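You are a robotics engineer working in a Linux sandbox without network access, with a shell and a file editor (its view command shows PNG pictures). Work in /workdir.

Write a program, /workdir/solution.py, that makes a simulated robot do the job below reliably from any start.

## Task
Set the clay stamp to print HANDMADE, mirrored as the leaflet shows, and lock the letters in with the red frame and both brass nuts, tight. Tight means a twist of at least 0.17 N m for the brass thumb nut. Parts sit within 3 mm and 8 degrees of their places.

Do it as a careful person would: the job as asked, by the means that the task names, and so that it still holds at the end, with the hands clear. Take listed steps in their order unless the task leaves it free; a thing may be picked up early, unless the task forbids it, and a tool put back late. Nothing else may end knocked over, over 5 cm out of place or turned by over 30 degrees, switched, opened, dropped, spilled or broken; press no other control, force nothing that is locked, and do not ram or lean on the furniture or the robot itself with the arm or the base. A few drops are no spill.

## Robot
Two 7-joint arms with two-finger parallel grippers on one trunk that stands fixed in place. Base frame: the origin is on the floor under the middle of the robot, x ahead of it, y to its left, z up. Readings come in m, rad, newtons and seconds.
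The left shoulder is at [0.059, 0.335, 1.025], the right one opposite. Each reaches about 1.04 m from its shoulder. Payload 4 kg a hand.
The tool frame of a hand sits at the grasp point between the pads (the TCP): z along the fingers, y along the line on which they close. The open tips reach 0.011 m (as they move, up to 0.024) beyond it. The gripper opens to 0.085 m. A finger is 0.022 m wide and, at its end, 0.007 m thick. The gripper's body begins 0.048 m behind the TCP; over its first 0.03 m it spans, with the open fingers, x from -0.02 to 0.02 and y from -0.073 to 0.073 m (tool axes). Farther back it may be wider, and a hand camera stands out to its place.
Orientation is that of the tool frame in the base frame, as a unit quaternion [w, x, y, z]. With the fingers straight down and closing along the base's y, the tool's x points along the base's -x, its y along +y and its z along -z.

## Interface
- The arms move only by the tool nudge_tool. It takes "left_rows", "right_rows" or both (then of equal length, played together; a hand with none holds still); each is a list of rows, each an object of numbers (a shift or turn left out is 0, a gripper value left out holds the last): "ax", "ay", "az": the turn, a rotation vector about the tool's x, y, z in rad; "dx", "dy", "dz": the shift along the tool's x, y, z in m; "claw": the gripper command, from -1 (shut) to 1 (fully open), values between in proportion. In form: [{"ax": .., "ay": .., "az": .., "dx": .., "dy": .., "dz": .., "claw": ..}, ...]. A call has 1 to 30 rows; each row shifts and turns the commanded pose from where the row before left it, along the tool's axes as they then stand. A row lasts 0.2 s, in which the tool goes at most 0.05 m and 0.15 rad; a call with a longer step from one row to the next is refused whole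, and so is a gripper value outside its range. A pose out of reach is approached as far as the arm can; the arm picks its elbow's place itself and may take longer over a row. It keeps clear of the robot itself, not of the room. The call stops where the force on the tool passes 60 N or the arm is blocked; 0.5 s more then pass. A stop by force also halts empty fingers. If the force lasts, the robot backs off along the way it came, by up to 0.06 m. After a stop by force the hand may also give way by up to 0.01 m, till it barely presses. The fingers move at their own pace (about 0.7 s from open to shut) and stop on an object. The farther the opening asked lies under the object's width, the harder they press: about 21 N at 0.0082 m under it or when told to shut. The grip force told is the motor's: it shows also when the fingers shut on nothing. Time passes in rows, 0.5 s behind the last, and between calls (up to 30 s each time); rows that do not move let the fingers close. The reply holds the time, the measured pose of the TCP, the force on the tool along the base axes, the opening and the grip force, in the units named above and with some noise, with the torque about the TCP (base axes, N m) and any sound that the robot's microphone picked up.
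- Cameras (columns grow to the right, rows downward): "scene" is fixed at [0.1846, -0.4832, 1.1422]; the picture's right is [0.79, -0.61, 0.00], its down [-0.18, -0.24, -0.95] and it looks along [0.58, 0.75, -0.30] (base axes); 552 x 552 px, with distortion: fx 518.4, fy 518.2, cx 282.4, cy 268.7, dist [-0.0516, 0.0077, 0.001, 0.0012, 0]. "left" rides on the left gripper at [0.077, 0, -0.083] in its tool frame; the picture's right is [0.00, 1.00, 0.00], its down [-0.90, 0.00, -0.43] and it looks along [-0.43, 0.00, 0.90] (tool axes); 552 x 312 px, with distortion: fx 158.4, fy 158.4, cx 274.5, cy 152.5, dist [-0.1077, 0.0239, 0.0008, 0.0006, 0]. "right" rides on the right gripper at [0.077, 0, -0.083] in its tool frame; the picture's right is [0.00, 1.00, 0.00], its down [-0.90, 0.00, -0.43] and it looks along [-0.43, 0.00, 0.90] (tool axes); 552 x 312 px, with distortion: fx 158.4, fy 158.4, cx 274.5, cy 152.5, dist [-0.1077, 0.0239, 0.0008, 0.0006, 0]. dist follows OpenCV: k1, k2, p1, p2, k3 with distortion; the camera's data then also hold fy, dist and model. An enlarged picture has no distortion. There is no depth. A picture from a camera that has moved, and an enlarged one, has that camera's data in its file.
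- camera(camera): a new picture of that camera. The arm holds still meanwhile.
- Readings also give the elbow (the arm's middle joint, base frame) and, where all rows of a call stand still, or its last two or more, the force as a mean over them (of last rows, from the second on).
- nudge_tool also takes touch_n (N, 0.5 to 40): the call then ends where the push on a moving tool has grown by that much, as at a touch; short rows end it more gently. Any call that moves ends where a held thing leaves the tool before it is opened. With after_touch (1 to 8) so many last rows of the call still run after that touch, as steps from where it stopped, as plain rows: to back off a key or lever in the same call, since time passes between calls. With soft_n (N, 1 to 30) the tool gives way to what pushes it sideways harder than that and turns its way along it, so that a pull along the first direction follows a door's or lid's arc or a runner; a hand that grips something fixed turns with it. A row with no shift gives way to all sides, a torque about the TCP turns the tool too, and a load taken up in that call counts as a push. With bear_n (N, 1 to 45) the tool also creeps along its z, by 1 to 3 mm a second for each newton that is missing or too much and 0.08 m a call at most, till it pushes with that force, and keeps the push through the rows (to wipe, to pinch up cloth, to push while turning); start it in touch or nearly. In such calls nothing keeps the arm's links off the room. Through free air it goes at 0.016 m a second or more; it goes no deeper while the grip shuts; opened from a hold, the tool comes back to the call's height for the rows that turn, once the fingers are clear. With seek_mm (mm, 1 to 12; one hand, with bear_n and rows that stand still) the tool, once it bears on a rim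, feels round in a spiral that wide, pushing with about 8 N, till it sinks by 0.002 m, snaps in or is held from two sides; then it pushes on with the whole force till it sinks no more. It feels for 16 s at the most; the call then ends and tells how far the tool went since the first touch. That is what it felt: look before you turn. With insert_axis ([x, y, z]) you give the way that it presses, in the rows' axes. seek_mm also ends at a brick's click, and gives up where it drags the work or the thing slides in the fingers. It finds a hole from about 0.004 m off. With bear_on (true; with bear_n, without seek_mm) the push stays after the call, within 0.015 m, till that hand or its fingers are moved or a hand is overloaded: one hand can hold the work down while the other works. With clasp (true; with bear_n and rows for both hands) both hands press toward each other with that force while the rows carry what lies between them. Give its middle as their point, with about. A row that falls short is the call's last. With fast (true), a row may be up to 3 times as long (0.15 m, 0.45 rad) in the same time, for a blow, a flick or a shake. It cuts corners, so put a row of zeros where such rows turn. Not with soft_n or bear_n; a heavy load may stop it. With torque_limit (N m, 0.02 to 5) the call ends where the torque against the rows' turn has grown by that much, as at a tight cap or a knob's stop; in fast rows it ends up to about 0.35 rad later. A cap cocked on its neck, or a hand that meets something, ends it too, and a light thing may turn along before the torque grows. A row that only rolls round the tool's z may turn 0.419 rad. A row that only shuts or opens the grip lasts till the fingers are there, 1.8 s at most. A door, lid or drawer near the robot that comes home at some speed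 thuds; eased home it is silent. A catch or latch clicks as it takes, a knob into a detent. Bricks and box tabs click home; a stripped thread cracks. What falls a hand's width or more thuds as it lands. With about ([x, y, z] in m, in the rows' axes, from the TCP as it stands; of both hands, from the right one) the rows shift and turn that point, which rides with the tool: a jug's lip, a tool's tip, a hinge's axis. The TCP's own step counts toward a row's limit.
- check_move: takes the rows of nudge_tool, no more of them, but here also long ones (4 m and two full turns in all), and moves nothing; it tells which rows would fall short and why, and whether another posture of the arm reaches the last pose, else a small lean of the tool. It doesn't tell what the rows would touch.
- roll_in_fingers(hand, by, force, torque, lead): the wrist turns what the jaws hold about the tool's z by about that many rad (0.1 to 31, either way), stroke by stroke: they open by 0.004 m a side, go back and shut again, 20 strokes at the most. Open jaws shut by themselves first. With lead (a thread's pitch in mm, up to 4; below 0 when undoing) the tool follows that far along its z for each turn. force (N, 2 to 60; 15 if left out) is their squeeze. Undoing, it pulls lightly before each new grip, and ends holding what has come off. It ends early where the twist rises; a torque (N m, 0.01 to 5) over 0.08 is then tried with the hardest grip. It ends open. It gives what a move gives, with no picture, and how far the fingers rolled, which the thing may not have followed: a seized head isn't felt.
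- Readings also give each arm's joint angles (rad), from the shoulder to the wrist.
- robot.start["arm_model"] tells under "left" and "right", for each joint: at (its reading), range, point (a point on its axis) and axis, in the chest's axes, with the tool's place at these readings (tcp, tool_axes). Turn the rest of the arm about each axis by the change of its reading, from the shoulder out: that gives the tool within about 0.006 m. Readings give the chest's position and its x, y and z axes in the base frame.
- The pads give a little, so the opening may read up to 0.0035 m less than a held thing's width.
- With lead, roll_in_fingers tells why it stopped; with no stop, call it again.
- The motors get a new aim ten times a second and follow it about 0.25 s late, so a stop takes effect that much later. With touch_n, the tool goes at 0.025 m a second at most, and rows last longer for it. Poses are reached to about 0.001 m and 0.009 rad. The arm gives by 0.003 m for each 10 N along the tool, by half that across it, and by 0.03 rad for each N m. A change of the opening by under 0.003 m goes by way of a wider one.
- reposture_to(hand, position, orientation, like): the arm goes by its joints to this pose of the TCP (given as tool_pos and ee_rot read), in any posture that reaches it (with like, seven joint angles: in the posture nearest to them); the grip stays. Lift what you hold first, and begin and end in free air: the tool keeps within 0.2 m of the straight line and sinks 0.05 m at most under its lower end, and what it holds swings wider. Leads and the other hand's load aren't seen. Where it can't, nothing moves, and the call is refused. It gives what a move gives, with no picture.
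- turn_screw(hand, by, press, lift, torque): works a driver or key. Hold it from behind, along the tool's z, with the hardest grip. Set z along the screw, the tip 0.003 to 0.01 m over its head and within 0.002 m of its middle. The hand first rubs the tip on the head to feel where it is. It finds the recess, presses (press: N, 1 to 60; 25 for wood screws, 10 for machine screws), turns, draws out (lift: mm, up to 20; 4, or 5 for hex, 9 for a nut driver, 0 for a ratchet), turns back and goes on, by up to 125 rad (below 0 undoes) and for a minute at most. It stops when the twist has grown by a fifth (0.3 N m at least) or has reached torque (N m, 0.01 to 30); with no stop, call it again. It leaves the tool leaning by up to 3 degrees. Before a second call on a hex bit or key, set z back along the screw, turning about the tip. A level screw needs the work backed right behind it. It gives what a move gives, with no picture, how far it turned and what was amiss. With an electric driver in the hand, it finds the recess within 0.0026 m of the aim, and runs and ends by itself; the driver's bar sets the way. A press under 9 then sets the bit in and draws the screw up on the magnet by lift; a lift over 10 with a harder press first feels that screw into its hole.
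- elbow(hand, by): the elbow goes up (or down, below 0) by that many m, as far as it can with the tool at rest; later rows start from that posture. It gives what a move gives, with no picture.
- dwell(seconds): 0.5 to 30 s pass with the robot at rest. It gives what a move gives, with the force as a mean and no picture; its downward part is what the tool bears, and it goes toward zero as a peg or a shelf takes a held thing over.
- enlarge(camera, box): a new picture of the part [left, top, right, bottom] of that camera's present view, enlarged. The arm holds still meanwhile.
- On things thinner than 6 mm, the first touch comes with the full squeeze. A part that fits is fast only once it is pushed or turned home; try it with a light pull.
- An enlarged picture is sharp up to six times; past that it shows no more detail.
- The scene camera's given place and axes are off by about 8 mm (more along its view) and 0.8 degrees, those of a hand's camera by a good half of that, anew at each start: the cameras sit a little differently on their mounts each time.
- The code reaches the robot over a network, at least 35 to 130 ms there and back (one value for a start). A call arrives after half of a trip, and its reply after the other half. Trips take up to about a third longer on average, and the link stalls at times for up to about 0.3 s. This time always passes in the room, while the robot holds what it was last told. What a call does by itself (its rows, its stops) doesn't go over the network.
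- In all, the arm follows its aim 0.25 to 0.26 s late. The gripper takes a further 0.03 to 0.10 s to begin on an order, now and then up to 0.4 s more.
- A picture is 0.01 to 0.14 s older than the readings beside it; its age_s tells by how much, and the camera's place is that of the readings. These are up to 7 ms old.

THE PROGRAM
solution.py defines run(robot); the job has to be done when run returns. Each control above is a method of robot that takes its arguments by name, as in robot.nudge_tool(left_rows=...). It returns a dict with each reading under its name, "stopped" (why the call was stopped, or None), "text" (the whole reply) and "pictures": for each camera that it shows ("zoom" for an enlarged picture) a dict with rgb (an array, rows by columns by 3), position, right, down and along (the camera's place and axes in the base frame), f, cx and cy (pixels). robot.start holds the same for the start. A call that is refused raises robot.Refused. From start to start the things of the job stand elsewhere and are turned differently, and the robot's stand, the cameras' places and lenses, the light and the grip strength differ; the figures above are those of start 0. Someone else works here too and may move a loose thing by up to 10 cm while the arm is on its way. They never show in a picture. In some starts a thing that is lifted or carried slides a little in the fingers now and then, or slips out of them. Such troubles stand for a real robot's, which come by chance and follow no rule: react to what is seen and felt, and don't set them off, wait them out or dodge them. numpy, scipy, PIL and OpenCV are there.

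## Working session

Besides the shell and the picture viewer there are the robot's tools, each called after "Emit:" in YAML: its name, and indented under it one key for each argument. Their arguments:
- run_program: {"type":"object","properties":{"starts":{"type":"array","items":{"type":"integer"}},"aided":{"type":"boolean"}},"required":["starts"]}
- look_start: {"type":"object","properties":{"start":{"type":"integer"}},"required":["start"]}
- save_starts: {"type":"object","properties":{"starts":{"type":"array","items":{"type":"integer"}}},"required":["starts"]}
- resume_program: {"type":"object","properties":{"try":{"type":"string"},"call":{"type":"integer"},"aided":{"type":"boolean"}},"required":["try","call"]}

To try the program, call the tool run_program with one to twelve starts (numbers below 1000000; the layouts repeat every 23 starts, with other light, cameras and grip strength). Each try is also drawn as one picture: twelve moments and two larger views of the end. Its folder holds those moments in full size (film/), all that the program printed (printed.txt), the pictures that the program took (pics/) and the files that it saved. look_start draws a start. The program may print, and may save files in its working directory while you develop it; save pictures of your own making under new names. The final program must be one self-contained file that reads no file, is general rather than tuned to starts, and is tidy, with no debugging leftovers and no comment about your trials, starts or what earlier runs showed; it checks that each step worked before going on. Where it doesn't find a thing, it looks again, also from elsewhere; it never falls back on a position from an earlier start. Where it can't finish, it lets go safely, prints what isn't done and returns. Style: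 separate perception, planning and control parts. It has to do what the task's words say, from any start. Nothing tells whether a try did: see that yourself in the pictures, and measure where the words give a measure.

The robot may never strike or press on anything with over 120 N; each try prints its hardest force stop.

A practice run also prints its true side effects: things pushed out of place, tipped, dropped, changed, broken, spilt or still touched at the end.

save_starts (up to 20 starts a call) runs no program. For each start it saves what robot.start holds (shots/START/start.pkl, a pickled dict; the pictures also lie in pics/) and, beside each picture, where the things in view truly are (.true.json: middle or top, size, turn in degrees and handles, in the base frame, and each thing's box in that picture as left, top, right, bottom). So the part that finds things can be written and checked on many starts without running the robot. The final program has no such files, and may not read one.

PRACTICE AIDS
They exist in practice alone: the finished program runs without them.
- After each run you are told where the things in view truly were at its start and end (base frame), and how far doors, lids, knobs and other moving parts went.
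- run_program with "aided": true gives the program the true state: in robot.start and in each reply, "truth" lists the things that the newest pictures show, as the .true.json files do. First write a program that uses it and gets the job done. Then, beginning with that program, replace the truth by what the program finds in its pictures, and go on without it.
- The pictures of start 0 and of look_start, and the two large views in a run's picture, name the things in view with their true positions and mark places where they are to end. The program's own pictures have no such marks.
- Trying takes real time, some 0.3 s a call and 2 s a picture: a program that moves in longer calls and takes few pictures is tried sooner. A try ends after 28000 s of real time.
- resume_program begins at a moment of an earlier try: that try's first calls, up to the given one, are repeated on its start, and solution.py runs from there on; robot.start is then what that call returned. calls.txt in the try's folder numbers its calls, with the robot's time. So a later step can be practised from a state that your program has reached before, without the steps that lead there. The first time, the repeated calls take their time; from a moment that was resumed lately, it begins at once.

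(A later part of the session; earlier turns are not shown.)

```bash
cd /workdir && cat src/e_looking.py
```

```text
# ---------------------------------------------------------------- perception: looking for things

class Lookout:
    """Moves the camera about to find and measure the things, and keeps the scene up to date."""

    PLACES = [(0.60, 0.10), (0.76, 0.10), (0.60, -0.08), (0.76, -0.08), (0.60, 0.24), (0.76, 0.24)]
    WORK_AREA = np.array([[0.47, -0.28], [0.95, 0.40]])
    HALF_TURN = np.arange(-180, 0, 2) * DEG

    def __init__(self, hand, camera, scene, planner):
        self.hand, self.camera, self.scene, self.planner = hand, camera, scene, planner

    def go_over(self, point, height, postures=(), **options):
        """Puts the camera straight above the point, in the first posture that reaches."""
        away = self.planner.bearing(point)
        postures = [*postures, Posture(away, CAMERA_TILT), Posture(away, 40 * DEG)]
        tip = self.planner.viewpoint(point, height, self.camera.mount, postures)
        travel(self.hand, tip, self.scene.table + TRAVEL_HEIGHT, rest=2, **options)

    def wide_view(self, place, azimuth=0.0, height=0.29):
        middle = np.r_[place, self.scene.table]
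        ahead = turn(z=azimuth) @ [1, 0, 0]
        self.go_over(middle - 0.02 * ahead, height, [Posture(azimuth, CAMERA_TILT)])
        return self.camera.snap([middle - 0.12 * ahead, middle + 0.18 * ahead])

    def wide_views(self, near):
        """Views of the table, nearest to a point first, then once more from other sides."""
        places = sorted(self.PLACES, key=lambda place: flat_distance(place, near))
        for azimuth, height in ((0.0, 0.29), (-40 * DEG, 0.24)):
            for place in places:
                yield self.wide_view(place, azimuth, height)

    def sight(self, view, model, height, cell, yaws, least, count=1):
        """The poses in a wide view at which the model fits well."""
        low, high = np.maximum(self.WORK_AREA[0], view.eye[:2] - 0.28), np.minimum(self.WORK_AREA[1], view.eye[:2] + 0.28)
        found = spot(view, model, pose([*(low + high) / 2, self.scene.table + height]), (high - low) / 2, cell, yaws, count)
        return [refine([view], model, p, LYING_FLAT, 2 * MM).pose for score, p in found if score > least]

    def search(self, name, near, find):
        for view in self.wide_views(near):
            found = find(view)
            if found:
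                return found
        raise Trouble(f"the {name} is nowhere to be seen")

    def sight_tray(self, view):
        return self.sight(view, tray_model(), 0, 2 * MM, self.HALF_TURN, 0.6)

    def sight_holder(self, view):
        return self.sight(view, holder_model(self.scene.filled), 0, MM, self.HALF_TURN, 0.5)

    def sight_frame(self, view):
        return self.sight(view, frame_model(), REST_HEIGHT, 1.5 * MM, self.HALF_TURN, 0.65)

    def sight_nuts(self, view):
        return self.sight(view, nut_model(), 0, MM, [0.0], 0.55, count=2)

    def sight_blocks(self, view):
        """Notes the loose blocks in a view, and forgets those that are no longer there."""
        scene = self.scene
        level = scene.table + TRAY_FLOOR
        found = []
        for block in read_blocks(view, view.eye, (0.26, 0.26), level):
            top = apply(block.pose, [0, 0, BLOCK_HEIGHT])
            floor = scene.floor_at(top)
            place = top + (top - view.eye) * (floor - level) / (top - view.eye)[2]
            if all(flat_distance(place, place_of(p)) > 10 * MM for p in scene.set_blocks()):
                found.append(Block(block.letter, level_pose([*place[:2], floor], yaw_of(block.pose))))
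        corners = [[x, y, BLOCK_HEIGHT] for x in (-0.012, 0.012) for y in (-0.012, 0.012)]
        scene.blocks = [block for block in scene.blocks if not view.sees(apply(block.pose, corners)).all()]
        for block in found:
            scene.note_block(block)
        return found

    def calibrate(self):
        """Finds the camera's error on its mount and the table's height from the letters on the tray."""
        scene, camera = self.scene, self.camera
        middle = apply(scene.tray, [0, 0, TRAY_FLOOR + BLOCK_HEIGHT])
        views = []
        for along, azimuth, lean, distance in CALIBRATION_VIEWS:
            point = middle + along * scene.tray[:3, 0]
            posture = Posture(azimuth * DEG, lean * DEG)
            eye = posture.at([0, 0, 0]) @ camera.mount
            tip = posture.at(point - distance * eye[:3, 2] - place_of(eye))
            if self.planner.reaches(tip, rise=0):
                travel(self.hand, tip, scene.table + TRAVEL_HEIGHT, rest=2, opening=FULL_OPENING)
                views.append(camera.snap(point, 0.36 * distance))
        error, floor, scatter, used = calibrate_mount(views, middle, scene.table + TRAY_FLOOR, camera.mount_error)
        if used < 5 or scatter > 0.4 * MM:
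            raise Trouble("the camera could not be calibrated")
        camera.mount_error, scene.table = error, floor - TRAY_FLOOR

    def survey(self):
        """Finds the tray, calibrates over it, and then finds the rest."""
        scene = self.scene
        scene.tray, = self.search("tray", self.PLACES[0], self.sight_tray)
        self.calibrate()
        self.survey_tray()
        scene.holder, = self.search("holder", self.PLACES[1], self.survey_parts)

    def survey_tray(self):
        scene = self.scene
        scene.tray, = self.search("tray", place_of(scene.tray), self.sight_tray)
        self.go_over(place_of(scene.tray), 0.26, [Posture(0, CAMERA_TILT)], opening=FULL_OPENING)
        for side in (-1, 1):
            self.sight_blocks(self.camera.snap(apply(scene.tray, [side * 0.055, 0, BLOCK_HEIGHT]), 0.065))

    def survey_parts(self, view):
        self.scene.nuts = self.sight_nuts(view) or self.scene.nuts
        self.scene.frame, = self.sight_frame(view) or [self.scene.frame]
        return self.sight_holder(view)

    def inspect_block(self, block, postures):
        """The block as seen from straight above, or None if it is not there."""
        top = apply(block.pose, [0, 0, BLOCK_HEIGHT])
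        self.go_over(top, 0.155, postures, opening=0.05)
        view = self.camera.snap(top, 0.04)
        self.scene.forget_block(block)
        for seen in self.sight_blocks(view):
            if seen.letter == block.letter and flat_distance(place_of(seen.pose), top) < 8 * MM:
                return Block(seen.letter, refine([view], glyph_model(seen.letter), seen.pose, LYING_FLAT, MM).pose)
        return None

    def find_block(self, letter):
        """A loose block with the letter, freshly measured."""
        scene = self.scene

        def wanted(view=None):
            if view is not None:
                self.sight_blocks(view)
            return [block for block in scene.blocks if block.letter == letter]

        near = place_of(scene.tray)
        for attempt in range(4):
            block = min(wanted() or self.search(f"letter {letter}", near, wanted), key=lambda b: b.pose[1, 3])
            near = place_of(block.pose)
            facing = Posture.of(Posture(yaw_of(self.readable(block).pose)).at(near))._replace(lean=CAMERA_TILT)
            seen = self.inspect_block(block, [] if attempt % 2 else [facing])
            if seen:
                return self.readable(seen)
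        raise Trouble(f"the letter {letter} could not be made out")

    def readable(self, block):
        """A letter that reads the same upside down is taken the way that needs less turning."""
        if block.letter in SAME_UPSIDE_DOWN and abs(wrap(yaw_of(block.pose) - yaw_of(self.scene.holder))) > np.pi / 2:
            return Block(block.letter, block.pose @ level_pose([0, 0, 0], np.pi))
        return block

    def measure_holder(self, view, index, blockers):
        """Corrects the holder's pose by the neighbours of a pocket; tells whether they were found."""
        scene = self.scene
        into = inverse(pocket_pose(index))
        neighbours = [i for i in range(len(WORD)) if 0 < abs(i - index) <= 2]
        model = moved_model(holder_model(scene.filled, neighbours), into)
        (_, rough), = spot(view, model, scene.pocket(index), 6 * MM, 0.5 * MM, np.arange(-3, 3.1) * DEG)
        fit = refine([view], model, rough, LYING_FLAT, 1.2 * MM, blockers)
        print("  holder", (1e3 * place_of(inverse(scene.pocket(index)) @ fit.pose))[:2].round(1), round(fit.agreement, 2), fit.count)  # DEV
        if fit.agreement > 0.55 and fit.count > 20:
            scene.holder = fit.pose @ into
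        return fit.agreement > 0.55 and fit.count > 20

    def measure_pocket(self, view, index, blockers):
        """Corrects the holder's pose by its first empty pocket; tells whether that was found."""
        scene = self.scene
        blockers = [*blockers, *map(block_box, scene.set_blocks())]
        model = moved_model(holder_model(index, range(max(index - 1, 0), index + 1)), inverse(pocket_pose(index)))
        (score, rough), = spot(view, model, scene.pocket(index), 6 * MM, 0.5 * MM, np.arange(-3, 3.1) * DEG)
        fit = refine([view], model[-1:], rough, LYING_FLAT, MM, blockers)
        before = refine([view], model[-1:], fit.pose @ pose([POCKET_PITCH, 0, 0]), UNTURNED, MM, blockers)
        print("  pocket", (1e3 * place_of(inverse(scene.pocket(index)) @ fit.pose))[:2].round(1), round(score, 2), round(fit.agreement, 2), fit.count, round(before.agreement, 2))  # DEV
        if score < 0.45 or fit.agreement < 0.7 or fit.count < 22 or (index == 0 and before.agreement > 0.7):
            return False
        scene.holder = fit.pose @ inverse(pocket_pose(index))
        return True

    def letter_sits(self, index):
        """Whether the right letter stands squarely in the pocket."""
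        scene, model = self.scene, glyph_model(WORD[index])
        top = apply(scene.pocket(index), [0, 0, BLOCK_HEIGHT])
        self.go_over(top, 0.155, [Posture(yaw_of(scene.holder), CAMERA_TILT)], opening=0.05)
        view = self.camera.snap(top, 0.036)
        if not self.measure_holder(view, index, [block_box(scene.pocket(index))]):
            return False
        (_, rough), = spot(view, model, scene.pocket(index), 4 * MM, 0.4 * MM)
        fit = refine([view], model, rough, LYING_FLAT, MM)
        off = inverse(scene.pocket(index)) @ fit.pose
        print("  sits", (1e3 * place_of(off))[:2].round(2), round(yaw_of(off) / DEG, 1), round(fit.agreement, 2))  # DEV
        return fit.agreement > 0.7 and np.abs(place_of(off)).max() < 2 * MM and abs(yaw_of(off)) < 6 * DEG

    def measure_row(self):
        """Measures the holder along its whole length once the letters are in; tells whether it was found."""
        scene, views = self.scene, []
        for along in (0.05, -0.05):
            point = apply(scene.holder, [along, 0, HOLDER_SIZE[2]])
            self.go_over(point, 0.18, [Posture(yaw_of(scene.holder), lean) for lean in (CAMERA_TILT, 35 * DEG)], opening=FULL_OPENING)
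            views.append(self.camera.snap(point, 0.06))
        letters = holder_model(len(WORD))
        (score, rough), = spot(views[0], letters, scene.holder, 6 * MM, 0.5 * MM, np.arange(-2, 2.1, 0.5) * DEG)
        row = refine(views, letters, rough, LYING_FLAT, 1.2 * MM)
        sides = refine(views, holder_sides_model(), row.pose, LYING_FLAT, MM)
        print("  row", round(score, 2), round(row.agreement, 2), round(sides.agreement, 2), sides.count, (1e3 * place_of(inverse(row.pose) @ sides.pose)).round(2), round(1e3 * yaw_of(inverse(row.pose) @ sides.pose), 1))  # DEV
        if row.agreement > 0.5:
            scene.holder = sides.pose if sides.agreement > 0.6 else row.pose
        return row.agreement > 0.5

    def inspect_frame(self, guess):
        """The frame as measured from two places, or None if it is not near the guess."""
        views = []
        for along in (-0.04, 0.04):
            self.go_over(apply(guess, [along, 0, 0]), 0.2, [Posture(0, CAMERA_TILT)], opening=FULL_OPENING)
            views.append(self.camera.snap(slab_points(guess, FRAME_SIZE), 0.012))
        (_, rough), = spot(views[0], frame_model(), guess, 12 * MM, MM, np.arange(-5, 5.1) * DEG)
        fit = refine(views, frame_model(), refine(views, frame_model(), rough, AT_ANY_HEIGHT, 4 * MM).pose, ANYHOW, 2 * MM)
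        print("  frame", place_of(fit.pose).round(4), (rotation_vector(fit.pose[:3, :3]) / DEG).round(2), round(tilt_of(fit.pose) / DEG, 2), round(fit.agreement, 2), fit.count)  # DEV
        return fit.pose if fit.agreement > 0.5 and fit.count > 150 else None

    def find_frame(self):
        """The frame's pose, freshly measured."""
        scene = self.scene
        for _ in range(3):
            if scene.frame is None:
                scene.frame, = self.search("frame", self.PLACES[1], self.sight_frame)
            scene.frame = self.inspect_frame(scene.frame)
            if scene.frame is not None:
                return scene.frame
        raise Trouble("the frame could not be made out")

    def find_nut(self, near):
        """The loose nut nearest to a point, freshly measured."""
        scene = self.scene
        for _ in range(4):
            scene.nuts = scene.nuts or self.search("nut", near, self.sight_nuts)
            scene.nuts.sort(key=lambda nut: flat_distance(place_of(nut), near))
            guess = scene.nuts.pop(0)
            self.go_over(apply(guess, [0, 0, NUT_HEIGHT]), 0.175, opening=0.05)
            view = self.camera.snap(place_of(guess), 0.04)
            (score, rough), = spot(view, nut_model(), guess, 0.015, 0.6 * MM)
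            fit = refine([view], nut_model(), rough, UNTURNED, 1.5 * MM)
            print("  nut", place_of(fit.pose).round(4), round(score, 2), round(fit.agreement, 2))  # DEV
            if score > 0.5 and fit.agreement > 0.6:
                return fit.pose
        raise Trouble("the nut could not be made out")

    def measure_frame_end(self, view, side, blockers):
        """Corrects the pose of the fitted frame, and so the holder's, about one of its ends."""
        scene, end = self.scene, pose([side * STUD_OFFSET, 0, 0])
        model = [o._replace(points=o.points[near], normals=o.normals[near])
                 for o in moved_model(frame_model(), inverse(end)) if (near := np.abs(o.points[:, 0]) < 0.06).any()]
        (score, rough), = spot(view, model, scene.frame @ end, 10 * MM, 0.6 * MM, np.arange(-10, 10.1, 2) * DEG)
        fit = refine([view], model, rough, LYING_FLAT, 1.5 * MM, [*blockers, *map(block_box, scene.set_blocks())])
        print("  end", (1e3 * place_of(inverse(scene.frame @ end) @ fit.pose)).round(1), round(yaw_of(fit.pose) / DEG, 2), round(score, 2), round(fit.agreement, 2), fit.count)  # DEV
        if fit.agreement > 0.6 and fit.count > 30:
            scene.frame = fit.pose @ inverse(end)
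            scene.holder = raised(scene.frame, -HOLDER_SIZE[2])
        return fit.agreement > 0.6 and fit.count > 30

    def measure_held(self, model, hold, freedom):
        """The fit of a thing between the pads, with its pose given in the tip's frame."""
        points = np.concatenate([outline.points for outline in model])
        ahead = apply(hold, points)[:, 0] > -0.02
        view = self.camera.snap(apply(self.hand.tip @ hold, points[ahead]), 7 * MM)
        tip = self.camera.tip_at(view)
        (_, rough), = spot(view, model, tip @ hold, 6 * MM, 0.4 * MM, np.arange(-2, 2.1) * DEG if freedom[5] else [0.0])
        fit = refine([view], model, rough, freedom, MM)
        return fit._replace(pose=inverse(tip) @ fit.pose)
```

```bash
cd /workdir && cat src/c_planning.py src/d_control.py
```

```text
# ---------------------------------------------------------------- planning

class Scene:
    """What is known of the things on the table."""

    def __init__(self):
        self.table = TABLE_HEIGHT
        self.tray = self.holder = self.frame = None
        self.blocks, self.nuts = [], []
        self.filled, self.nuts_on = 0, set()
        self.frame_on = False

    def floor_at(self, point):
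        for part, size, height in ((self.tray, TRAY_SIZE, TRAY_FLOOR), (self.holder, HOLDER_SIZE, HOLDER_SIZE[2])):
            if part is not None and (np.abs(apply(inverse(part), point)[:2]) < size[:2] / 2).all():
                return self.table + height
        return self.table

    def pocket(self, index):
        return self.holder @ pocket_pose(index)

    def set_blocks(self):
        return [self.pocket(index) for index in range(self.filled)]

    def frame_seat(self):
        return self.holder @ pose([0, 0, HOLDER_SIZE[2]])

    def nut_seat(self, side):
        return self.frame @ pose([side * STUD_OFFSET, 0, FRAME_SIZE[2]])

    def note_block(self, block):
        self.forget_block(block)
        self.blocks.append(block)

    def forget_block(self, block):
        self.blocks = [b for b in self.blocks if flat_distance(place_of(b.pose), place_of(block.pose)) > 12 * MM]

    def obstacles(self, apart_from=None):
        """Things as (pose of the underside, size), leaving out the one at the given pose."""
        things = []
        for p in [block.pose for block in self.blocks] + self.set_blocks():
            things += [(p, [BLOCK_WIDTH, BODY_DEPTH, BLOCK_HEIGHT]), (p, [BLOCK_WIDTH, FOOT_DEPTH, FOOT_HEIGHT])]
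        things += [(nut, [2 * NUT_RADIUS, 2 * NUT_RADIUS, NUT_HEIGHT]) for nut in self.nuts]
        if self.frame is not None and not self.frame_on:
            things.append((self.frame, FRAME_SIZE))
        if self.holder is not None:
            things.append((self.holder, HOLDER_SIZE))
            things += [(self.holder @ pose([side * STUD_OFFSET, 0, 0]), [2 * STUD_RADIUS] * 2 + [STUD_TOP])
                       for side in (-1, 1)]
        if self.tray is not None:
            for side in (-1, 1):
                things.append((self.tray @ pose([side * (TRAY_SIZE[0] - RIM_WIDTH) / 2, 0, 0]), [RIM_WIDTH, *TRAY_SIZE[1:]]))
                things.append((self.tray @ pose([0, side * (TRAY_SIZE[1] - RIM_WIDTH) / 2, 0]), [TRAY_SIZE[0], RIM_WIDTH, TRAY_SIZE[2]]))
        if apart_from is not None:
            things = [(p, size) for p, size in things if flat_distance(place_of(p), place_of(apart_from)) > 4 * MM]
        return [(p, np.array(size)) for p, size in things]


@lru_cache(None)
def gripper_points(opening):
    """Points on the fingers and the gripper's body, in the tip's frame."""
    points = []
    for back, thickness, half_width in np.array([(0, 7.5, 11), (4, 7.5, 11), (8, 8, 11), (14, 12, 11), (20, 14, 11),
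                                                 (27, 14, 11), (34, 26, 14), (42, 32, 19), (52, 42, 20), (72, 58, 20)]) * MM:
        for out in np.linspace(0, thickness, int(thickness / (4 * MM)) + 2):
            for x in np.linspace(-half_width, half_width, 7):
                points += [(x, side * (opening / 2 + out), -back) for side in (-1, 1)]
    return np.array(points)


def clearance(points, obstacles):
    """How far the points, coming down from above, stay from the obstacles."""
    least = np.inf
    for p, size in obstacles:
        local = apply(inverse(p), points)
        outside = np.c_[np.abs(local[:, :2]) - size[:2] / 2, local[:, 2] - size[2]]
        least = min(least, (np.linalg.norm(np.maximum(outside, 0), axis=1) + np.minimum(outside.max(1), 0)).min())
    return least


def slab_points(p, size):
    x, y = (np.linspace(-s / 2, s / 2, int(s / (5 * MM)) + 2) for s in size[:2])
    return apply(p, np.stack(np.broadcast_arrays(x[None], y[:, None], 0.0), -1).reshape(-1, 3))


Grasp = namedtuple("Grasp", "tip opening width")
Strokes = namedtuple("Strokes", "lean start end")


class Planner:
    """Chooses grasps and postures that the arm reaches and that clear the things about."""

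    LEANS = np.array([25.5, 20, 30, 15, 35, 10, 40, 5, 0]) * DEG

    def __init__(self, scene, shoulder):
        self.scene, self.shoulder = scene, shoulder

    def reaches(self, tip, rise=0.035):
        wrists = [apply(tip, [0, 0, -WRIST_BEHIND_TIP]) + height * UP for height in (0, rise)]
        within = all(np.linalg.norm(wrist - self.shoulder) < WRIST_REACH for wrist in wrists)
        return within and AZIMUTH_RANGE[0] <= Posture.of(tip).azimuth <= AZIMUTH_RANGE[1]

    def room(self, grasp, target):
        return clearance(apply(grasp.tip, gripper_points(grasp.opening)), self.scene.obstacles(target))

    @staticmethod
    def block_grasp(block, quarter, lean, play):
        """Above the foot, and set back so that the pads miss the neighbour in the holder."""
        width = BLOCK_WIDTH if quarter % 2 else BODY_DEPTH
        back = FINGER_HALF_WIDTH * np.cos(lean) - 8.7 * MM
        height = FOOT_HEIGHT + 3 * MM + FINGER_HALF_WIDTH * np.sin(lean)
        turned = block @ level_pose([0, 0, 0], quarter * np.pi / 2)
        return Grasp(turned @ Posture(0, lean).at([-back, 0, height]), width + 2 * play, width)

    def grasp_for_pocket(self, block, index):
        """A grasp with which the block can go straight into its pocket, if there is one."""
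        goal = self.scene.pocket(index)
        for play in (6 * MM, 3 * MM):
            for lean in self.LEANS:
                grasp = self.block_grasp(block, 0, lean, play)
                if self.reaches(grasp.tip) and self.reaches(goal @ inverse(block) @ grasp.tip) \
                        and self.room(grasp, block) > 2 * MM:
                    return grasp
        return None

    def grasp_to_move(self, block, goal):
        """The roomiest grasp with which the block can be stood down at the goal."""
        grasps = [self.block_grasp(block, quarter, lean, play)
                  for play in (6 * MM, 3 * MM) for lean in (10 * DEG, 0, 20 * DEG, 30 * DEG, 40 * DEG) for quarter in range(4)]
        grasps = [g for g in grasps if self.reaches(g.tip) and self.reaches(goal @ inverse(block) @ g.tip)]
        return max(grasps, key=lambda g: min(self.room(g, block), 3 * MM), default=None)

    def free_spot(self, near):
        """A place on the tray with room all round, turned like the holder."""
        tray = self.scene.tray
        spots = slab_points(tray @ pose([0, 0, TRAY_FLOOR]), TRAY_SIZE - 0.06)[::2]
        others = [place_of(p) for p in [b.pose for b in self.scene.blocks] + self.scene.nuts]
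        room = [min([flat_distance(spot, other) for other in others] + [0.05]) for spot in spots]
        best = np.argmax(np.array(room) - 0.02 * np.linalg.norm(spots - near, axis=1))
        return level_pose(spots[best], yaw_of(self.scene.holder))

    def frame_grasp(self, frame):
        """A level grasp across the frame's middle with which it can go onto the holder, if there is one."""
        under = min(frame[2, 3] - self.scene.floor_at(place_of(frame)) - MM, 2.5 * MM)
        for lean in np.arange(0, 26, 2.5) * DEG:
            for way in (frame, frame @ level_pose([0, 0, 0], np.pi)):
                height = FINGER_HALF_WIDTH * np.sin(lean) - under
                grasp = Grasp(way @ Posture(0, lean).at([0, 0, height]), FRAME_SIZE[1] + 10 * MM, FRAME_SIZE[1])
                placed = self.scene.frame_seat() @ inverse(way) @ grasp.tip
                if self.reaches(grasp.tip) and self.reaches(placed, rise=0.05) and self.room(grasp, frame) > 0.5 * MM:
                    return grasp, way
        return None, frame

    def rail_grasp(self, frame, goal):
        """The least tilted grasp on one of the frame's rails with which it can be laid at the goal."""
        rail, middle = (FRAME_SIZE[1] - WINDOW_SIZE[1]) / 2, (FRAME_SIZE[1] + WINDOW_SIZE[1]) / 4
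        for roll in np.arange(0, 46, 1.5) * DEG:
            for way in (frame, frame @ level_pose([0, 0, 0], np.pi)):
                for side in (1, -1):
                    tip = way @ Posture(0, 0, side * roll).at([0, -side * middle, FRAME_SIZE[2] / 2]) @ pose([0, 0, 3.5 * MM])
                    grasp = Grasp(tip, 20 * MM, rail * np.cos(roll) + FRAME_SIZE[2] * np.sin(roll))
                    if self.reaches(tip) and self.reaches(goal @ inverse(way) @ tip) and self.room(grasp, frame) > MM:
                        return grasp, way
        return None, frame

    def free_lane(self):
        """Where the frame can lie across the tray's rims, within easy reach."""
        tray = self.scene.tray
        taller = [(p, size) for p, size in self.scene.obstacles(self.scene.frame)
                  if p[2, 3] + size[2] > tray[2, 3] + TRAY_SIZE[2] + 0.5 * MM]
        lanes = [tray @ level_pose([along, -45 * MM, TRAY_SIZE[2]], np.pi / 2) for along in np.arange(-90, 91, 10) * MM]

        def merit(lane):
            ends = clearance(slab_points(lane, FRAME_SIZE), taller)
            middle = clearance(slab_points(lane, [0.04, 0.09]), taller)
            return min(ends, 0.01) + min(middle, 0.02) + 0.01 * lane[1, 3]

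        return max(lanes, key=merit)

    @staticmethod
    def nut_tip(nut, azimuth, lean):
        """The tip's pose with the pads on the nut's rim, their lower corners just above its underside."""
        height = 1.5 * MM + FINGER_HALF_WIDTH * np.sin(lean)
        return level_pose(place_of(nut), azimuth) @ Posture(0, lean).at([7 * MM * np.sin(lean), 0, height])

    def nut_grasp(self, nut, seat):
        """A grasp on a loose nut, and the azimuth at which it can then be set on its stud."""
        away, onward = (self.bearing(place_of(p)) for p in (nut, seat))
        for lean in (25 * DEG, 35 * DEG, 45 * DEG):
            for aside in np.array([0, -20, 20, -40, 40, -60, 60, -90, 90]) * DEG:
                grasp = Grasp(self.nut_tip(nut, away + aside, lean), 2 * NUT_RADIUS + 14 * MM, 2 * NUT_RADIUS)
                if self.reaches(grasp.tip) and self.reaches(self.nut_tip(seat, onward, lean)) and self.room(grasp, nut) > 2 * MM:
                    return grasp, onward
        raise Trouble("there is no way to grip the nut")

    def strokes(self, seat):
        """The least lean with which a nut can be given a good turn, and the azimuths between which."""
        away, steps = self.bearing(place_of(seat)), np.arange(5, 200, 5) * DEG
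        for lean in np.arange(0, 46, 5) * DEG:
            def room(way):
                reached = [self.reaches(self.nut_tip(seat, away + way * step, lean), rise=0.012) for step in steps]
                return steps[0] * (reached + [False]).index(False)
            if room(1) + room(-1) >= 105 * DEG:
                return Strokes(lean, away + room(1), away - room(-1))
        raise Trouble("the stud is out of reach")

    def bearing(self, point):
        return np.arctan2(*(point - self.shoulder)[1::-1])

    def viewpoint(self, point, height, camera, postures):
        """A tip pose that puts the camera straight above the point."""
        for posture in postures:
            tip = posture.at(point + height * UP - posture.rotation() @ place_of(camera))
            if self.reaches(tip, rise=0):
                return tip
        raise Trouble("the camera cannot get over the place")


# ---------------------------------------------------------------- control: the arm and its camera

class Hand:
    """Moves one hand about its tip, always starting from the measured pose."""

    ROW_STEP, ROW_TURN, ROWS_PER_CALL, ROWS_PER_LEG, HOP = 0.04, 0.13, 30, 5, 2.5 * MM

    def __init__(self, robot, side):
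        self.robot, self.side = robot, side
        self.reading = robot.start

    def value(self, name):
        return np.array(self.reading[f"{self.side}_{name}"], dtype=float)

    @property
    def tip(self):
        w, x, y, z = self.value("ee_rot")
        axes = Rotation.from_quat([x, y, z, w]).as_matrix()
        return pose(self.value("tool_pos") + TIP_BEYOND_TCP * axes[:, 2], axes)

    @property
    def position(self):
        return place_of(self.tip)

    @property
    def opening(self):
        return float(self.value("gripper_width"))

    def send(self, rows, **limits):
        """Plays the rows; tells whether they were cut short."""
        for first in range(0, len(rows), self.ROWS_PER_CALL):
            part = {f"{self.side}_rows": rows[first:first + self.ROWS_PER_CALL]}
            self.reading = self.robot.nudge_tool(**part, **limits)
            if self.reading["stopped"]:
                return True
        return False

    @staticmethod
    def rows_along(path):
        rows = []
        to_tcp = pose([0, 0, -TIP_BEYOND_TCP])
        for before, after in zip(path, path[1:]):
            step = inverse(before @ to_tcp) @ after @ to_tcp
            numbers = np.r_[place_of(step), rotation_vector(step[:3, :3])]
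            rows.append(dict(zip(("dx", "dy", "dz", "ax", "ay", "az"), map(float, numbers))))
        return rows

    def line(self, goal, step):
        start = self.tip
        angles = np.array(Posture.of(start))
        change, shift = np.array(Posture.of(goal)) - angles, place_of(goal) - place_of(start)
        swing = np.hypot(abs(change[0]) + 0.5 * abs(change[1]) * abs(np.sin(angles[2])), np.linalg.norm(change[1:]))
        count = int(np.ceil(max(np.linalg.norm(shift) / step, swing / self.ROW_TURN, 1)))
        return [Posture(*(angles + t * change)).at(place_of(start) + t * shift) for t in np.linspace(0, 1, count + 1)]

    def move(self, goal, opening=None, step=ROW_STEP, rest=0, **limits):
        """Takes the tip straight to a pose; tells whether the move was cut short."""
        rows = self.rows_along(self.line(goal, step))
        if opening is not None:
            rows[0]["claw"] = self.claw(opening)
        return self.send(rows + [{"dx": 0.0}] * rest, **limits)

    def go_home(self):
        """Brings the arm into a posture from which every joint has room to turn either way."""
        self.move(at_height(self.tip, max(self.position[2], HOME_PLACE[2] - 0.1)))
        self.move(pose(HOME_PLACE, self.tip[:3, :3]))
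        tcp = Posture(-np.pi / 2).at(HOME_PLACE) @ pose([0, 0, -TIP_BEYOND_TCP])
        x, y, z, w = map(float, Rotation.from_matrix(tcp[:3, :3]).as_quat())
        self.reading = self.robot.reposture_to(hand=self.side, position=place_of(tcp).tolist(),
                                               orientation=[w, x, y, z], like=list(HOME_JOINTS))
        print("home", self.value("joint angles"), self.reading["time_s"], self.reading["stopped"])  # DEV

    def tuck_elbow(self):
        """Raises an elbow that has swung out toward the wall."""
        if abs(self.value("elbow")[1]) > ELBOW_LIMIT:
            self.reading = self.robot.elbow(hand=self.side, by=0.2)

    def fly(self, goal, opening=None, step=ROW_STEP, rest=0):
        """Takes the tip to a pose through free air, in legs with an eye on the elbow."""
        path = self.line(goal, step)
        legs = int(np.ceil((len(path) - 1) / self.ROWS_PER_LEG))
        for leg in range(1, legs + 1):
            self.tuck_elbow()
            aim = path[leg * (len(path) - 1) // legs]
            if self.move(aim, opening, step, rest * (leg == legs)):
                raise Trouble(f"a move was cut short ({self.reading['stopped']})")
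            miss = inverse(aim) @ self.tip
            if np.linalg.norm(place_of(miss)) > 0.02 or np.linalg.norm(rotation_vector(miss[:3, :3])) > 0.1:
                raise Trouble("the arm fell short of a pose")

    def shift(self, offset, step=ROW_STEP, **limits):
        """Adds a shift to the commanded pose; tells whether the move was cut short."""
        count = int(np.ceil(max(np.linalg.norm(offset) / step, 1)))
        dx, dy, dz = map(float, self.tip[:3, :3].T @ offset / count)
        return self.send([{"dx": dx, "dy": dy, "dz": dz}] * count, **limits)

    def settle(self, goal, sideways=0.6 * MM, upward=0.8 * MM, angles=(0.015, 0.015, 0.015), tries=16):
        """Corrects the pose until it is measured to be right; tells whether it is.

        The joints move in steps and ignore tiny commands, so each correction includes a small hop."""
        for attempt in range(tries + 1):
            now = self.tip
            offset = place_of(goal) - place_of(now)
            twist = rotation_vector(goal[:3, :3] @ now[:3, :3].T)
            miss = max(np.hypot(*offset[:2]) / sideways, abs(offset[2]) / upward, *np.abs(twist) / angles)
            if miss < 1 + max(2 * attempt / tries - 1, 0):
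                return True
            if attempt == tries or np.linalg.norm(offset) > 0.03 or np.linalg.norm(twist) > 0.1:
                return False
            gain = max(0.8 / (1 + 0.5 * attempt), 0.35)
            aim = pose(place_of(now) + gain * offset, turn(*(gain * twist)) @ now[:3, :3])
            if self.send(self.rows_along([now, raised(aim, self.HOP), aim])):
                return False

    def lower(self, height, step=2 * MM, touch=3):
        """Goes down until the tip is at the height or something is touched; tells which."""
        return self.shift((height - self.position[2]) * UP, step=step, touch_n=touch)

    def press(self, force, **options):
        """Presses straight down; with seek_mm it feels round in a spiral for a way in."""
        down = [float(v) for v in self.tip[:3, :3].T @ -UP]
        self.send([{"dx": 0.0}] * 3, bear_n=force, insert_axis=down, **options)
        print("  press", options, str(self.reading["stopped"])[29:75], self.reading.get("the left tool went since the first touch"), self.position[2].round(4), self.value("ft_force"))  # DEV

    def feel_in(self, height):
        """Works the load down into its seat, where the tip is at the height; tells whether it got there."""
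        self.lower(height - 3 * MM)
        for options in ({}, {"seek_mm": 1.5}, {"seek_mm": 3}):
            if self.position[2] > height + 2 * MM:
                self.press(5, **options)
        return self.position[2] < height + 2 * MM

    def swing(self, axis, angle, lead=0.0, step=ROW_TURN, **limits):
        """Turns the hand about an upright axis, rising by the lead for each turn; tells whether it was cut short."""
        start, count = self.tip, int(np.ceil(abs(angle) / step))
        path = [level_pose(axis + lead * part / (2 * np.pi) * UP, part) @ pose(-axis) @ start
                for part in np.linspace(0, angle, count + 1)]
        return self.send(self.rows_along(path), **limits)

    @staticmethod
    def claw(opening):
        return float(np.clip(2 * opening / FULL_OPENING - 1, -1, 1))

    def open(self, opening):
        self.send([{"claw": self.claw(opening)}])

    def shut(self):
        self.send([{"claw": -1.0}])
        return self.opening


class Camera:
    """Takes enlarged pictures with the hand's camera."""

    def __init__(self, robot, hand):
        self.robot, self.hand = robot, hand
        self.lens = robot.start["pictures"][hand.side]
        self.mounts = [inverse(hand.tip) @ told_pose(self.lens)]
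        self.mount_error, self.white = np.eye(4), None

    @property
    def told_mount(self):
        mean = np.mean(self.mounts, axis=0)
        return pose(place_of(mean), Rotation.from_matrix(mean[:3, :3]).as_matrix())

    @property
    def mount(self):
        return self.told_mount @ self.mount_error

    def tip_at(self, view):
        return view.told @ inverse(self.told_mount)

    def snap(self, points, margin=0.0):
        """A picture enlarged to the points and a margin round them."""
        local = apply(inverse(self.hand.tip @ self.mount), np.atleast_2d(points))
        local = np.concatenate([local + margin * np.array(side) for side in ((1, 0, 0), (-1, 0, 0), (0, 1, 0), (0, -1, 0))])
        lens = self.lens
        flat = np.clip(local[:, :2] / np.maximum(local[:, 2:], 0.02), -1.6, 1.6)
        square = (flat ** 2).sum(1, keepdims=True)
        pixels = flat * (1 + lens["dist"][0] * square + lens["dist"][1] * square ** 2) * lens["f"] + [lens["cx"], lens["cy"]]
        size = np.array(lens["rgb"].shape[1::-1])
        half = size / 2 * np.clip((np.ptp(pixels, axis=0) / size).max(), 1 / 6, 0.8)
        middle = np.clip((pixels.min(0) + pixels.max(0)) / 2, half, size - half)
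        box = [int(round(edge)) for edge in np.r_[middle - half, middle + half]]
        picture = self.robot.enlarge(camera=self.hand.side, box=box)["pictures"]["zoom"]
        self.mounts.append(inverse(self.hand.tip) @ told_pose(picture))
        if self.white is None:
            self.white = white_of(picture)
        return View(picture, gripper_boxes(self.hand.tip, self.hand.opening), self.mount_error, self.white)
```

```bash
cd /workdir && cat src/f_job.py; cat dev/build.py dev/res.py dev/ed.py dev/sh.py
```

```text
# ---------------------------------------------------------------- control: the job

def travel(hand, goal, safe_height, **options):
    """Goes to a pose without sweeping low over the table."""
    if flat_distance(hand.position, place_of(goal)) > 5 * MM:
        if hand.position[2] < safe_height - 3 * MM:
            hand.fly(at_height(hand.tip, safe_height), step=0.015)
        if goal[2, 3] < safe_height - 3 * MM:
            hand.fly(at_height(goal, safe_height), **options)
    hand.fly(goal, **options)


STOP_AT_TROUBLE = False  # DEV
Load = namedtuple("Load", "model freedom hold width")


class Job:
    CARRY_STEP = 0.02

    def __init__(self, robot):
        self.robot = robot
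        self.hand = Hand(robot, "left")
        self.camera = Camera(robot, self.hand)
        self.scene = Scene()
        shoulder = np.array(robot.start["chest position"]) + SHOULDER_ON_CHEST @ np.array(robot.start["chest axes"])
        self.planner = Planner(self.scene, shoulder)
        self.lookout = Lookout(self.hand, self.camera, self.scene, self.planner)
        self.load = None

    @property
    def safe_height(self):
        return self.scene.table + TRAVEL_HEIGHT

    def prepare(self):
        Hand(self.robot, "right").move(Posture(-np.pi).at(PARKING_PLACE))
        self.hand.go_home()
        self.lookout.survey()

    # -- picking up and putting down

    def pick(self, grasp, model, target, freedom=UNTURNED):
        """Grips the thing at the target pose and measures how it sits in the fingers."""
        hand = self.hand
        before = grasp.tip @ pose([0, 0, -0.012]) if abs(Posture.of(grasp.tip).roll) > 3 * DEG else raised(grasp.tip, 0.012)
        travel(hand, at_height(before, self.safe_height), self.safe_height, opening=grasp.opening)
        if hand.move(before, step=5 * MM, touch_n=4) or hand.move(grasp.tip, step=4 * MM, touch_n=4):
            raise Trouble("the fingers met something on the way down")
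        hand.settle(grasp.tip, 0.8 * MM, 0.7 * MM, tries=6)
        if abs(hand.shut() - grasp.width) > 3 * MM:
            hand.open(grasp.opening)
            raise Trouble("the fingers did not close on the part")
        squared = wrap(Posture.of(hand.tip).azimuth - yaw_of(target), np.pi / 2)
        guess = inverse(hand.tip) @ target @ level_pose([0, 0, 0], squared)
        guess[1, 3] = (inverse(grasp.tip) @ target)[1, 3]
        self.load = Load(model, freedom, guess, hand.opening)
        self.check_hold(4 * MM)

    def check_grip(self):
        if abs(self.hand.opening - self.load.width) > 3 * MM:
            raise Trouble("the part has slipped out")

    def check_hold(self, tolerance):
        """Makes sure that the load still sits about where it was gripped, and notes just where."""
        self.check_grip()
        load = self.load
        fit = self.lookout.measure_held(load.model, load.hold, load.freedom)
        print("  slide", (1e3 * place_of(inverse(load.hold) @ fit.pose))[:2].round(2), round(1e3 * yaw_of(inverse(load.hold) @ fit.pose), 1), round(fit.agreement, 2), self.hand.opening)  # DEV
        if fit.agreement < 0.5 or np.linalg.norm(place_of(fit.pose) - place_of(load.hold)) > tolerance:
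            raise Trouble("the part has slid in the fingers")
        if load.freedom is UNTURNED:
            fit.pose[1, 3] = load.hold[1, 3]
        self.load = load._replace(hold=fit.pose)

    def tip_for(self, goal):
        return goal @ inverse(self.load.hold)

    def release(self, play=3.5 * MM):
        hand = self.hand
        hand.open(self.load.width + 2 * play)
        self.load = None
        hand.shift((self.safe_height - hand.position[2]) * UP, step=0.012)

    def carry(self, goal, **options):
        travel(self.hand, goal, self.safe_height, step=self.CARRY_STEP, **options)
        self.check_grip()

    def stand_down(self, goal, play=6 * MM):
        tip = self.tip_for(goal)
        self.carry(at_height(tip, self.safe_height))
        self.hand.lower(tip[2, 3] - 8 * MM, step=3 * MM)
        self.release(play)

    # -- the letters

    def fetch_block(self, index):
        """Picks up the block for a pocket, first standing it elsewhere if it cannot be gripped as needed."""
        scene, letter = self.scene, WORD[index]
        for _ in range(3):
            block = self.lookout.find_block(letter)
            grasp = self.planner.grasp_for_pocket(block.pose, index)
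            scene.forget_block(block)
            if grasp:
                return self.pick(grasp, glyph_model(letter), block.pose)
            goal = self.planner.free_spot(place_of(block.pose))
            grasp = self.planner.grasp_to_move(block.pose, goal)
            if not grasp:
                break
            self.pick(grasp, glyph_model(letter), block.pose)
            self.stand_down(goal)
            scene.note_block(Block(letter, goal))
        raise Trouble(f"there is no way to grip the letter {letter}")

    def look_at_pocket(self, index):
        hand, scene, lookout = self.hand, self.scene, self.lookout
        for _ in range(3):
            rim = raised(scene.pocket(index), POCKET_SIZE[2])
            tip = at_height(self.tip_for(rim), self.safe_height)
            eye = place_of(tip @ self.camera.mount)
            self.carry(pose([*(place_of(rim) - eye)[:2], 0]) @ tip, rest=2)
            view = self.camera.snap(place_of(rim), 0.034)
            if lookout.measure_pocket(view, index, [block_box(hand.tip @ self.load.hold)]):
                return
            scene.holder, = lookout.search("holder", place_of(scene.holder), lookout.sight_holder)
        raise Trouble("the pocket could not be made out")

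    def insert_block(self, index):
        hand, rim = self.hand, raised(self.scene.pocket(index), POCKET_SIZE[2])
        self.check_hold(2 * MM)
        beside = self.tip_for(rim @ pose([-3 * MM, 0, 9 * MM]))
        self.carry(at_height(beside, self.safe_height))
        if hand.move(beside, step=5 * MM, touch_n=4):
            raise Trouble("the block met something on the way down")
        self.check_hold(2 * MM)
        level = self.tip_for(rim)
        hand.move(raised(level, 6 * MM))
        hand.settle(raised(level, 6 * MM), 0.5 * MM, MM, tries=4)
        if not hand.feel_in(level[2, 3] - POCKET_SIZE[2] - MM):
            raise Trouble("the block would not go into its pocket")
        print("  end", (1e3 * place_of(inverse(rim) @ hand.tip @ self.load.hold)).round(1))  # DEV

    def set_letter(self, index):
        self.fetch_block(index)
        self.look_at_pocket(index)
        self.insert_block(index)
        self.release()
        if not self.lookout.letter_sits(index):
            raise Trouble("the block does not sit in its pocket")
        self.scene.filled = index + 1

    # -- the frame

    def fetch_frame(self):
        """Picks up the frame, first bringing it nearer if it cannot be gripped level where it is."""
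        scene, lookout, planner = self.scene, self.lookout, self.planner
        for _ in range(3):
            frame = lookout.find_frame()
            frame = level_pose(place_of(frame), yaw_of(frame))
            grasp, way = planner.frame_grasp(frame)
            if grasp:
                while not lookout.measure_row():
                    scene.holder, = lookout.search("holder", place_of(scene.holder), lookout.sight_holder)
                print("  grasp", np.degrees(Posture.of(grasp.tip)).round(1))  # DEV
                return self.pick(grasp, frame_model(), way, LYING_FLAT)
            lane = planner.free_lane()
            grasp, way = planner.rail_grasp(frame, lane)
            if not grasp:
                break
            print("  rail", np.degrees(Posture.of(grasp.tip)).round(1), place_of(lane))  # DEV
            self.pick(grasp, frame_model(), way, LYING_FLAT)
            self.stand_down(lane, 3.5 * MM)
            scene.frame = lane
        raise Trouble("there is no way to grip the frame")

    def fit_frame(self):
        hand, scene = self.hand, self.scene
        self.fetch_frame()
        letters_top = BLOCK_HEIGHT - POCKET_SIZE[2]
        self.carry(at_height(self.tip_for(scene.frame_seat()), self.safe_height))
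        if hand.move(raised(self.tip_for(scene.frame_seat()), letters_top + 4 * MM), step=4 * MM, touch_n=3, rest=2):
            raise Trouble("the frame met something on the way down")
        self.check_hold(2 * MM)
        seated = self.tip_for(scene.frame_seat())
        hand.move(raised(seated, letters_top))
        ok = hand.settle(raised(seated, letters_top), 0.3 * MM, MM, (0.01, 0.01, 0.002))
        self.camera.snap(apply(scene.holder, [[0, 0, 0.035], [0.13, 0, 0.035]]), 0.01)  # DEV
        print("  hover", ok, self.off(scene.frame_seat()))  # DEV
        if not hand.feel_in(seated[2, 3] + 3 * MM):
            raise Trouble("the frame would not go over the letters")
        print("  end", self.off(scene.frame_seat()))  # DEV
        self.release(5 * MM)
        seat, scene.frame = scene.frame_seat(), self.lookout.inspect_frame(scene.frame_seat())
        if scene.frame is None or abs(scene.frame[2, 3] - seat[2, 3]) > 2.5 * MM or tilt_of(scene.frame) > 1.5 * DEG:
            raise Trouble("the frame does not lie on the holder")
        scene.frame, scene.frame_on = level_pose([*scene.frame[:2, 3], seat[2, 3]], yaw_of(scene.frame)), True

    # -- the nuts

    def look_at_stud(self, side, tip_over):
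        hand, scene, lookout = self.hand, self.scene, self.lookout
        for _ in range(3):
            seat = scene.nut_seat(side)
            tip = at_height(tip_over(seat), self.safe_height + 0.01)
            travel(hand, pose([*(place_of(seat) - place_of(tip @ self.camera.mount))[:2], 0]) @ tip, self.safe_height, rest=2)
            blockers = [block_box(hand.tip @ self.load.hold)] if self.load else []
            if lookout.measure_frame_end(self.camera.snap(place_of(seat), 0.04), side, blockers):
                return scene.nut_seat(side)
            found, = lookout.search("frame", place_of(scene.frame), lookout.sight_frame)
            scene.frame = at_height(found, scene.frame[2, 3])
        raise Trouble("the stud could not be made out")

    def start_nut(self, side):
        """Sets a nut on its stud and gives it a first turn."""
        hand, scene = self.hand, self.scene
        nut = self.lookout.find_nut(place_of(scene.nut_seat(side)))
        grasp, azimuth = self.planner.nut_grasp(nut, scene.nut_seat(side))
        self.pick(grasp, nut_model(), level_pose(place_of(nut), Posture.of(grasp.tip).azimuth))
        seat = self.look_at_stud(side, lambda p: self.tip_for(level_pose(place_of(p), azimuth)))
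        top = level_pose([*seat[:2, 3], scene.table + STUD_TOP], azimuth)
        self.check_hold(2 * MM)
        self.carry(at_height(self.tip_for(top), self.safe_height))
        if hand.move(raised(self.tip_for(top), 6 * MM), step=5 * MM, touch_n=4):
            raise Trouble("the nut met something on the way down")
        hand.settle(raised(self.tip_for(top), 5 * MM), 0.4 * MM, MM, tries=6)
        self.camera.snap(place_of(top), 0.02)  # DEV
        if not hand.feel_in(self.tip_for(top)[2, 3] - NUT_LEAD_IN):
            raise Trouble("the nut would not go onto its stud")
        print("  on", self.off(top))  # DEV
        nut = hand.tip @ self.load.hold
        hand.swing(place_of(nut), -30 * DEG, THREAD_PITCH)
        hand.open(2 * NUT_RADIUS + 11 * MM)
        self.load = None
        return nut

    def run_down(self, nut, seat):
        """Turns the nut stroke by stroke until it resists."""
        hand = self.hand
        strokes = self.planner.strokes(seat)
        print("  strokes", np.degrees(strokes).round())  # DEV
        turned = 0
        while turned < 8 * 2 * np.pi:
            height = max(nut[2, 3] - turned / (2 * np.pi) * THREAD_PITCH, seat[2, 3])
            hand.fly(self.planner.nut_tip(at_height(nut, height), strokes.start, strokes.lean))
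            if abs(hand.shut() - 2 * NUT_RADIUS) > 3 * MM:
                raise Trouble("the fingers missed the nut")
            stopped = hand.swing(place_of(nut), strokes.end - strokes.start, THREAD_PITCH, torque_limit=0.1)
            turned += strokes.start - Posture.of(hand.tip).azimuth
            print("  stroke", round(turned / 2 / np.pi, 2), hand.opening, hand.value("ft_force"), hand.value("wrist_torque"), hand.reading["time_s"], hand.reading["stopped"])  # DEV
            if stopped:
                return
            hand.open(2 * NUT_RADIUS + 11 * MM)
        raise Trouble("the nut turns without getting tight")

    def fit_nut(self, side):
        nut = self.start_nut(side)
        self.run_down(nut, self.scene.nut_seat(side))

    def off(self, goal):  # DEV
        d = inverse(goal) @ self.hand.tip @ self.load.hold  # DEV
        return (1e3 * np.r_[place_of(d), rotation_vector(d[:3, :3])]).round(1)  # DEV

    def recover(self):
        """Gets the hand empty and clear after a step went wrong."""
        hand = self.hand
        if self.load and hand.opening > 5 * MM:
            goal = self.planner.free_spot(hand.position)
            self.stand_down(goal)
            self.lookout.survey_tray()
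        self.load = None
        hand.move(at_height(hand.tip, max(self.safe_height, hand.position[2])), step=0.012)

    def attempt(self, name, step, *arguments):
        for _ in range(4):
            try:
                step(*arguments)
                print(f"{name}: done at {self.hand.reading['time_s']:.0f} s")
                return
            except Trouble as trouble:
                print(f"{name}: {trouble}")
                if STOP_AT_TROUBLE: raise  # DEV
                self.recover()
        raise Trouble(f"{name} failed")


def run(robot):
    job = Job(robot)
    try:
        job.prepare()
        print("mount", (1e3 * np.r_[place_of(job.camera.mount_error), rotation_vector(job.camera.mount_error[:3, :3])]).round(1), "table", round(job.scene.table, 4), "".join(b.letter for b in job.scene.blocks))  # DEV
        for index, letter in enumerate(WORD):
            job.attempt(f"letter {index + 1} ({letter})", job.set_letter, index)
        job.attempt("frame", job.fit_frame)
    except Trouble as trouble:
        print(f"Not done: {trouble}")
import sys,re
parts=['a_head','b_perception','e_looking','c_planning','d_control','f_job']
s=''.join(open(f'/workdir/src/{p}.py').read() for p in parts)
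if 'final' in sys.argv:
    s=''.join(l for l in s.splitlines(True) if '# DEV' not in l)
else:
    s+=open('/workdir/dev/hook.py').read()
    for a in sys.argv[1:]: s+=open(a).read()
open('/workdir/solution.py','w').write(s)
compile(s,'solution.py','exec')
"""usage: res.py run state_name 'code'  -> builds solution.py resuming from the state; prints call number"""
import sys,pickle,base64,subprocess,re
run,name,code=sys.argv[1:4]
S=pickle.load(open(f'/workdir/runs/{run}/states.pkl','rb'))
st=[s for s in S if s[0].startswith(name)][-1 if name=='end' else 0]
calls=[l.split() for l in open(f'/workdir/runs/{run}/calls.txt')]
n=[int(c[0]) for c in calls if float(c[1])<=st[1]+0.01][-1]
while n<len(calls) and calls[n][3]=='enlarge': n+=1
tail=f'''
def _main(robot):
    import base64
    global STOP_AT_TROUBLE
    if 'left' not in robot.start.get('pictures',{{}}): robot.start.setdefault('pictures',{{}})['left']=robot.camera(camera='left')['pictures']['left']
    job=Job(robot); scene=job.scene; hand=job.hand; lookout=job.lookout; planner=job.planner; camera=job.camera
    d,camera.mounts,camera.mount_error,camera.white=_pk.loads(base64.b64decode({base64.b64encode(st[2])!r}))
    scene.__dict__.update(d); scene.blocks=[Block(*b) for b in scene.blocks]
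'''+''.join('    '+l+'\n' for l in (open(code).read() if code.endswith('.py') else code).split('\n'))
open('/workdir/dev/_tail.py','w').write(tail)
subprocess.run(['python3','/workdir/dev/build.py','/workdir/dev/_tail.py'],check=True)
print('call',n,'of',len(calls),st[:2])
def sub(p,a,b,c=None):
    s=open(p).read()
    if c is None:
        assert s.count(a)==1,(p,a,s.count(a)); s=s.replace(a,b)
    else:
        i=s.index(a); j=s.index(b,i) if b else len(s); s=s[:i]+c+s[j:]
    open(p,'w').write(s)
H,P,C,D,L,J=[f'/workdir/src/{n}.py' for n in 'a_head b_perception c_planning d_control e_looking f_job'.split()]
from off import *
V=load2('runs/'+sys.argv[1]); I=[int(a) for a in sys.argv[3:]] or range(len(V))
c=int(sys.argv[2])
mont([V[i].s['rgb'][...,::-1] for i in I],'pics/m1.png',c,min(1.5,2.8/c))
```

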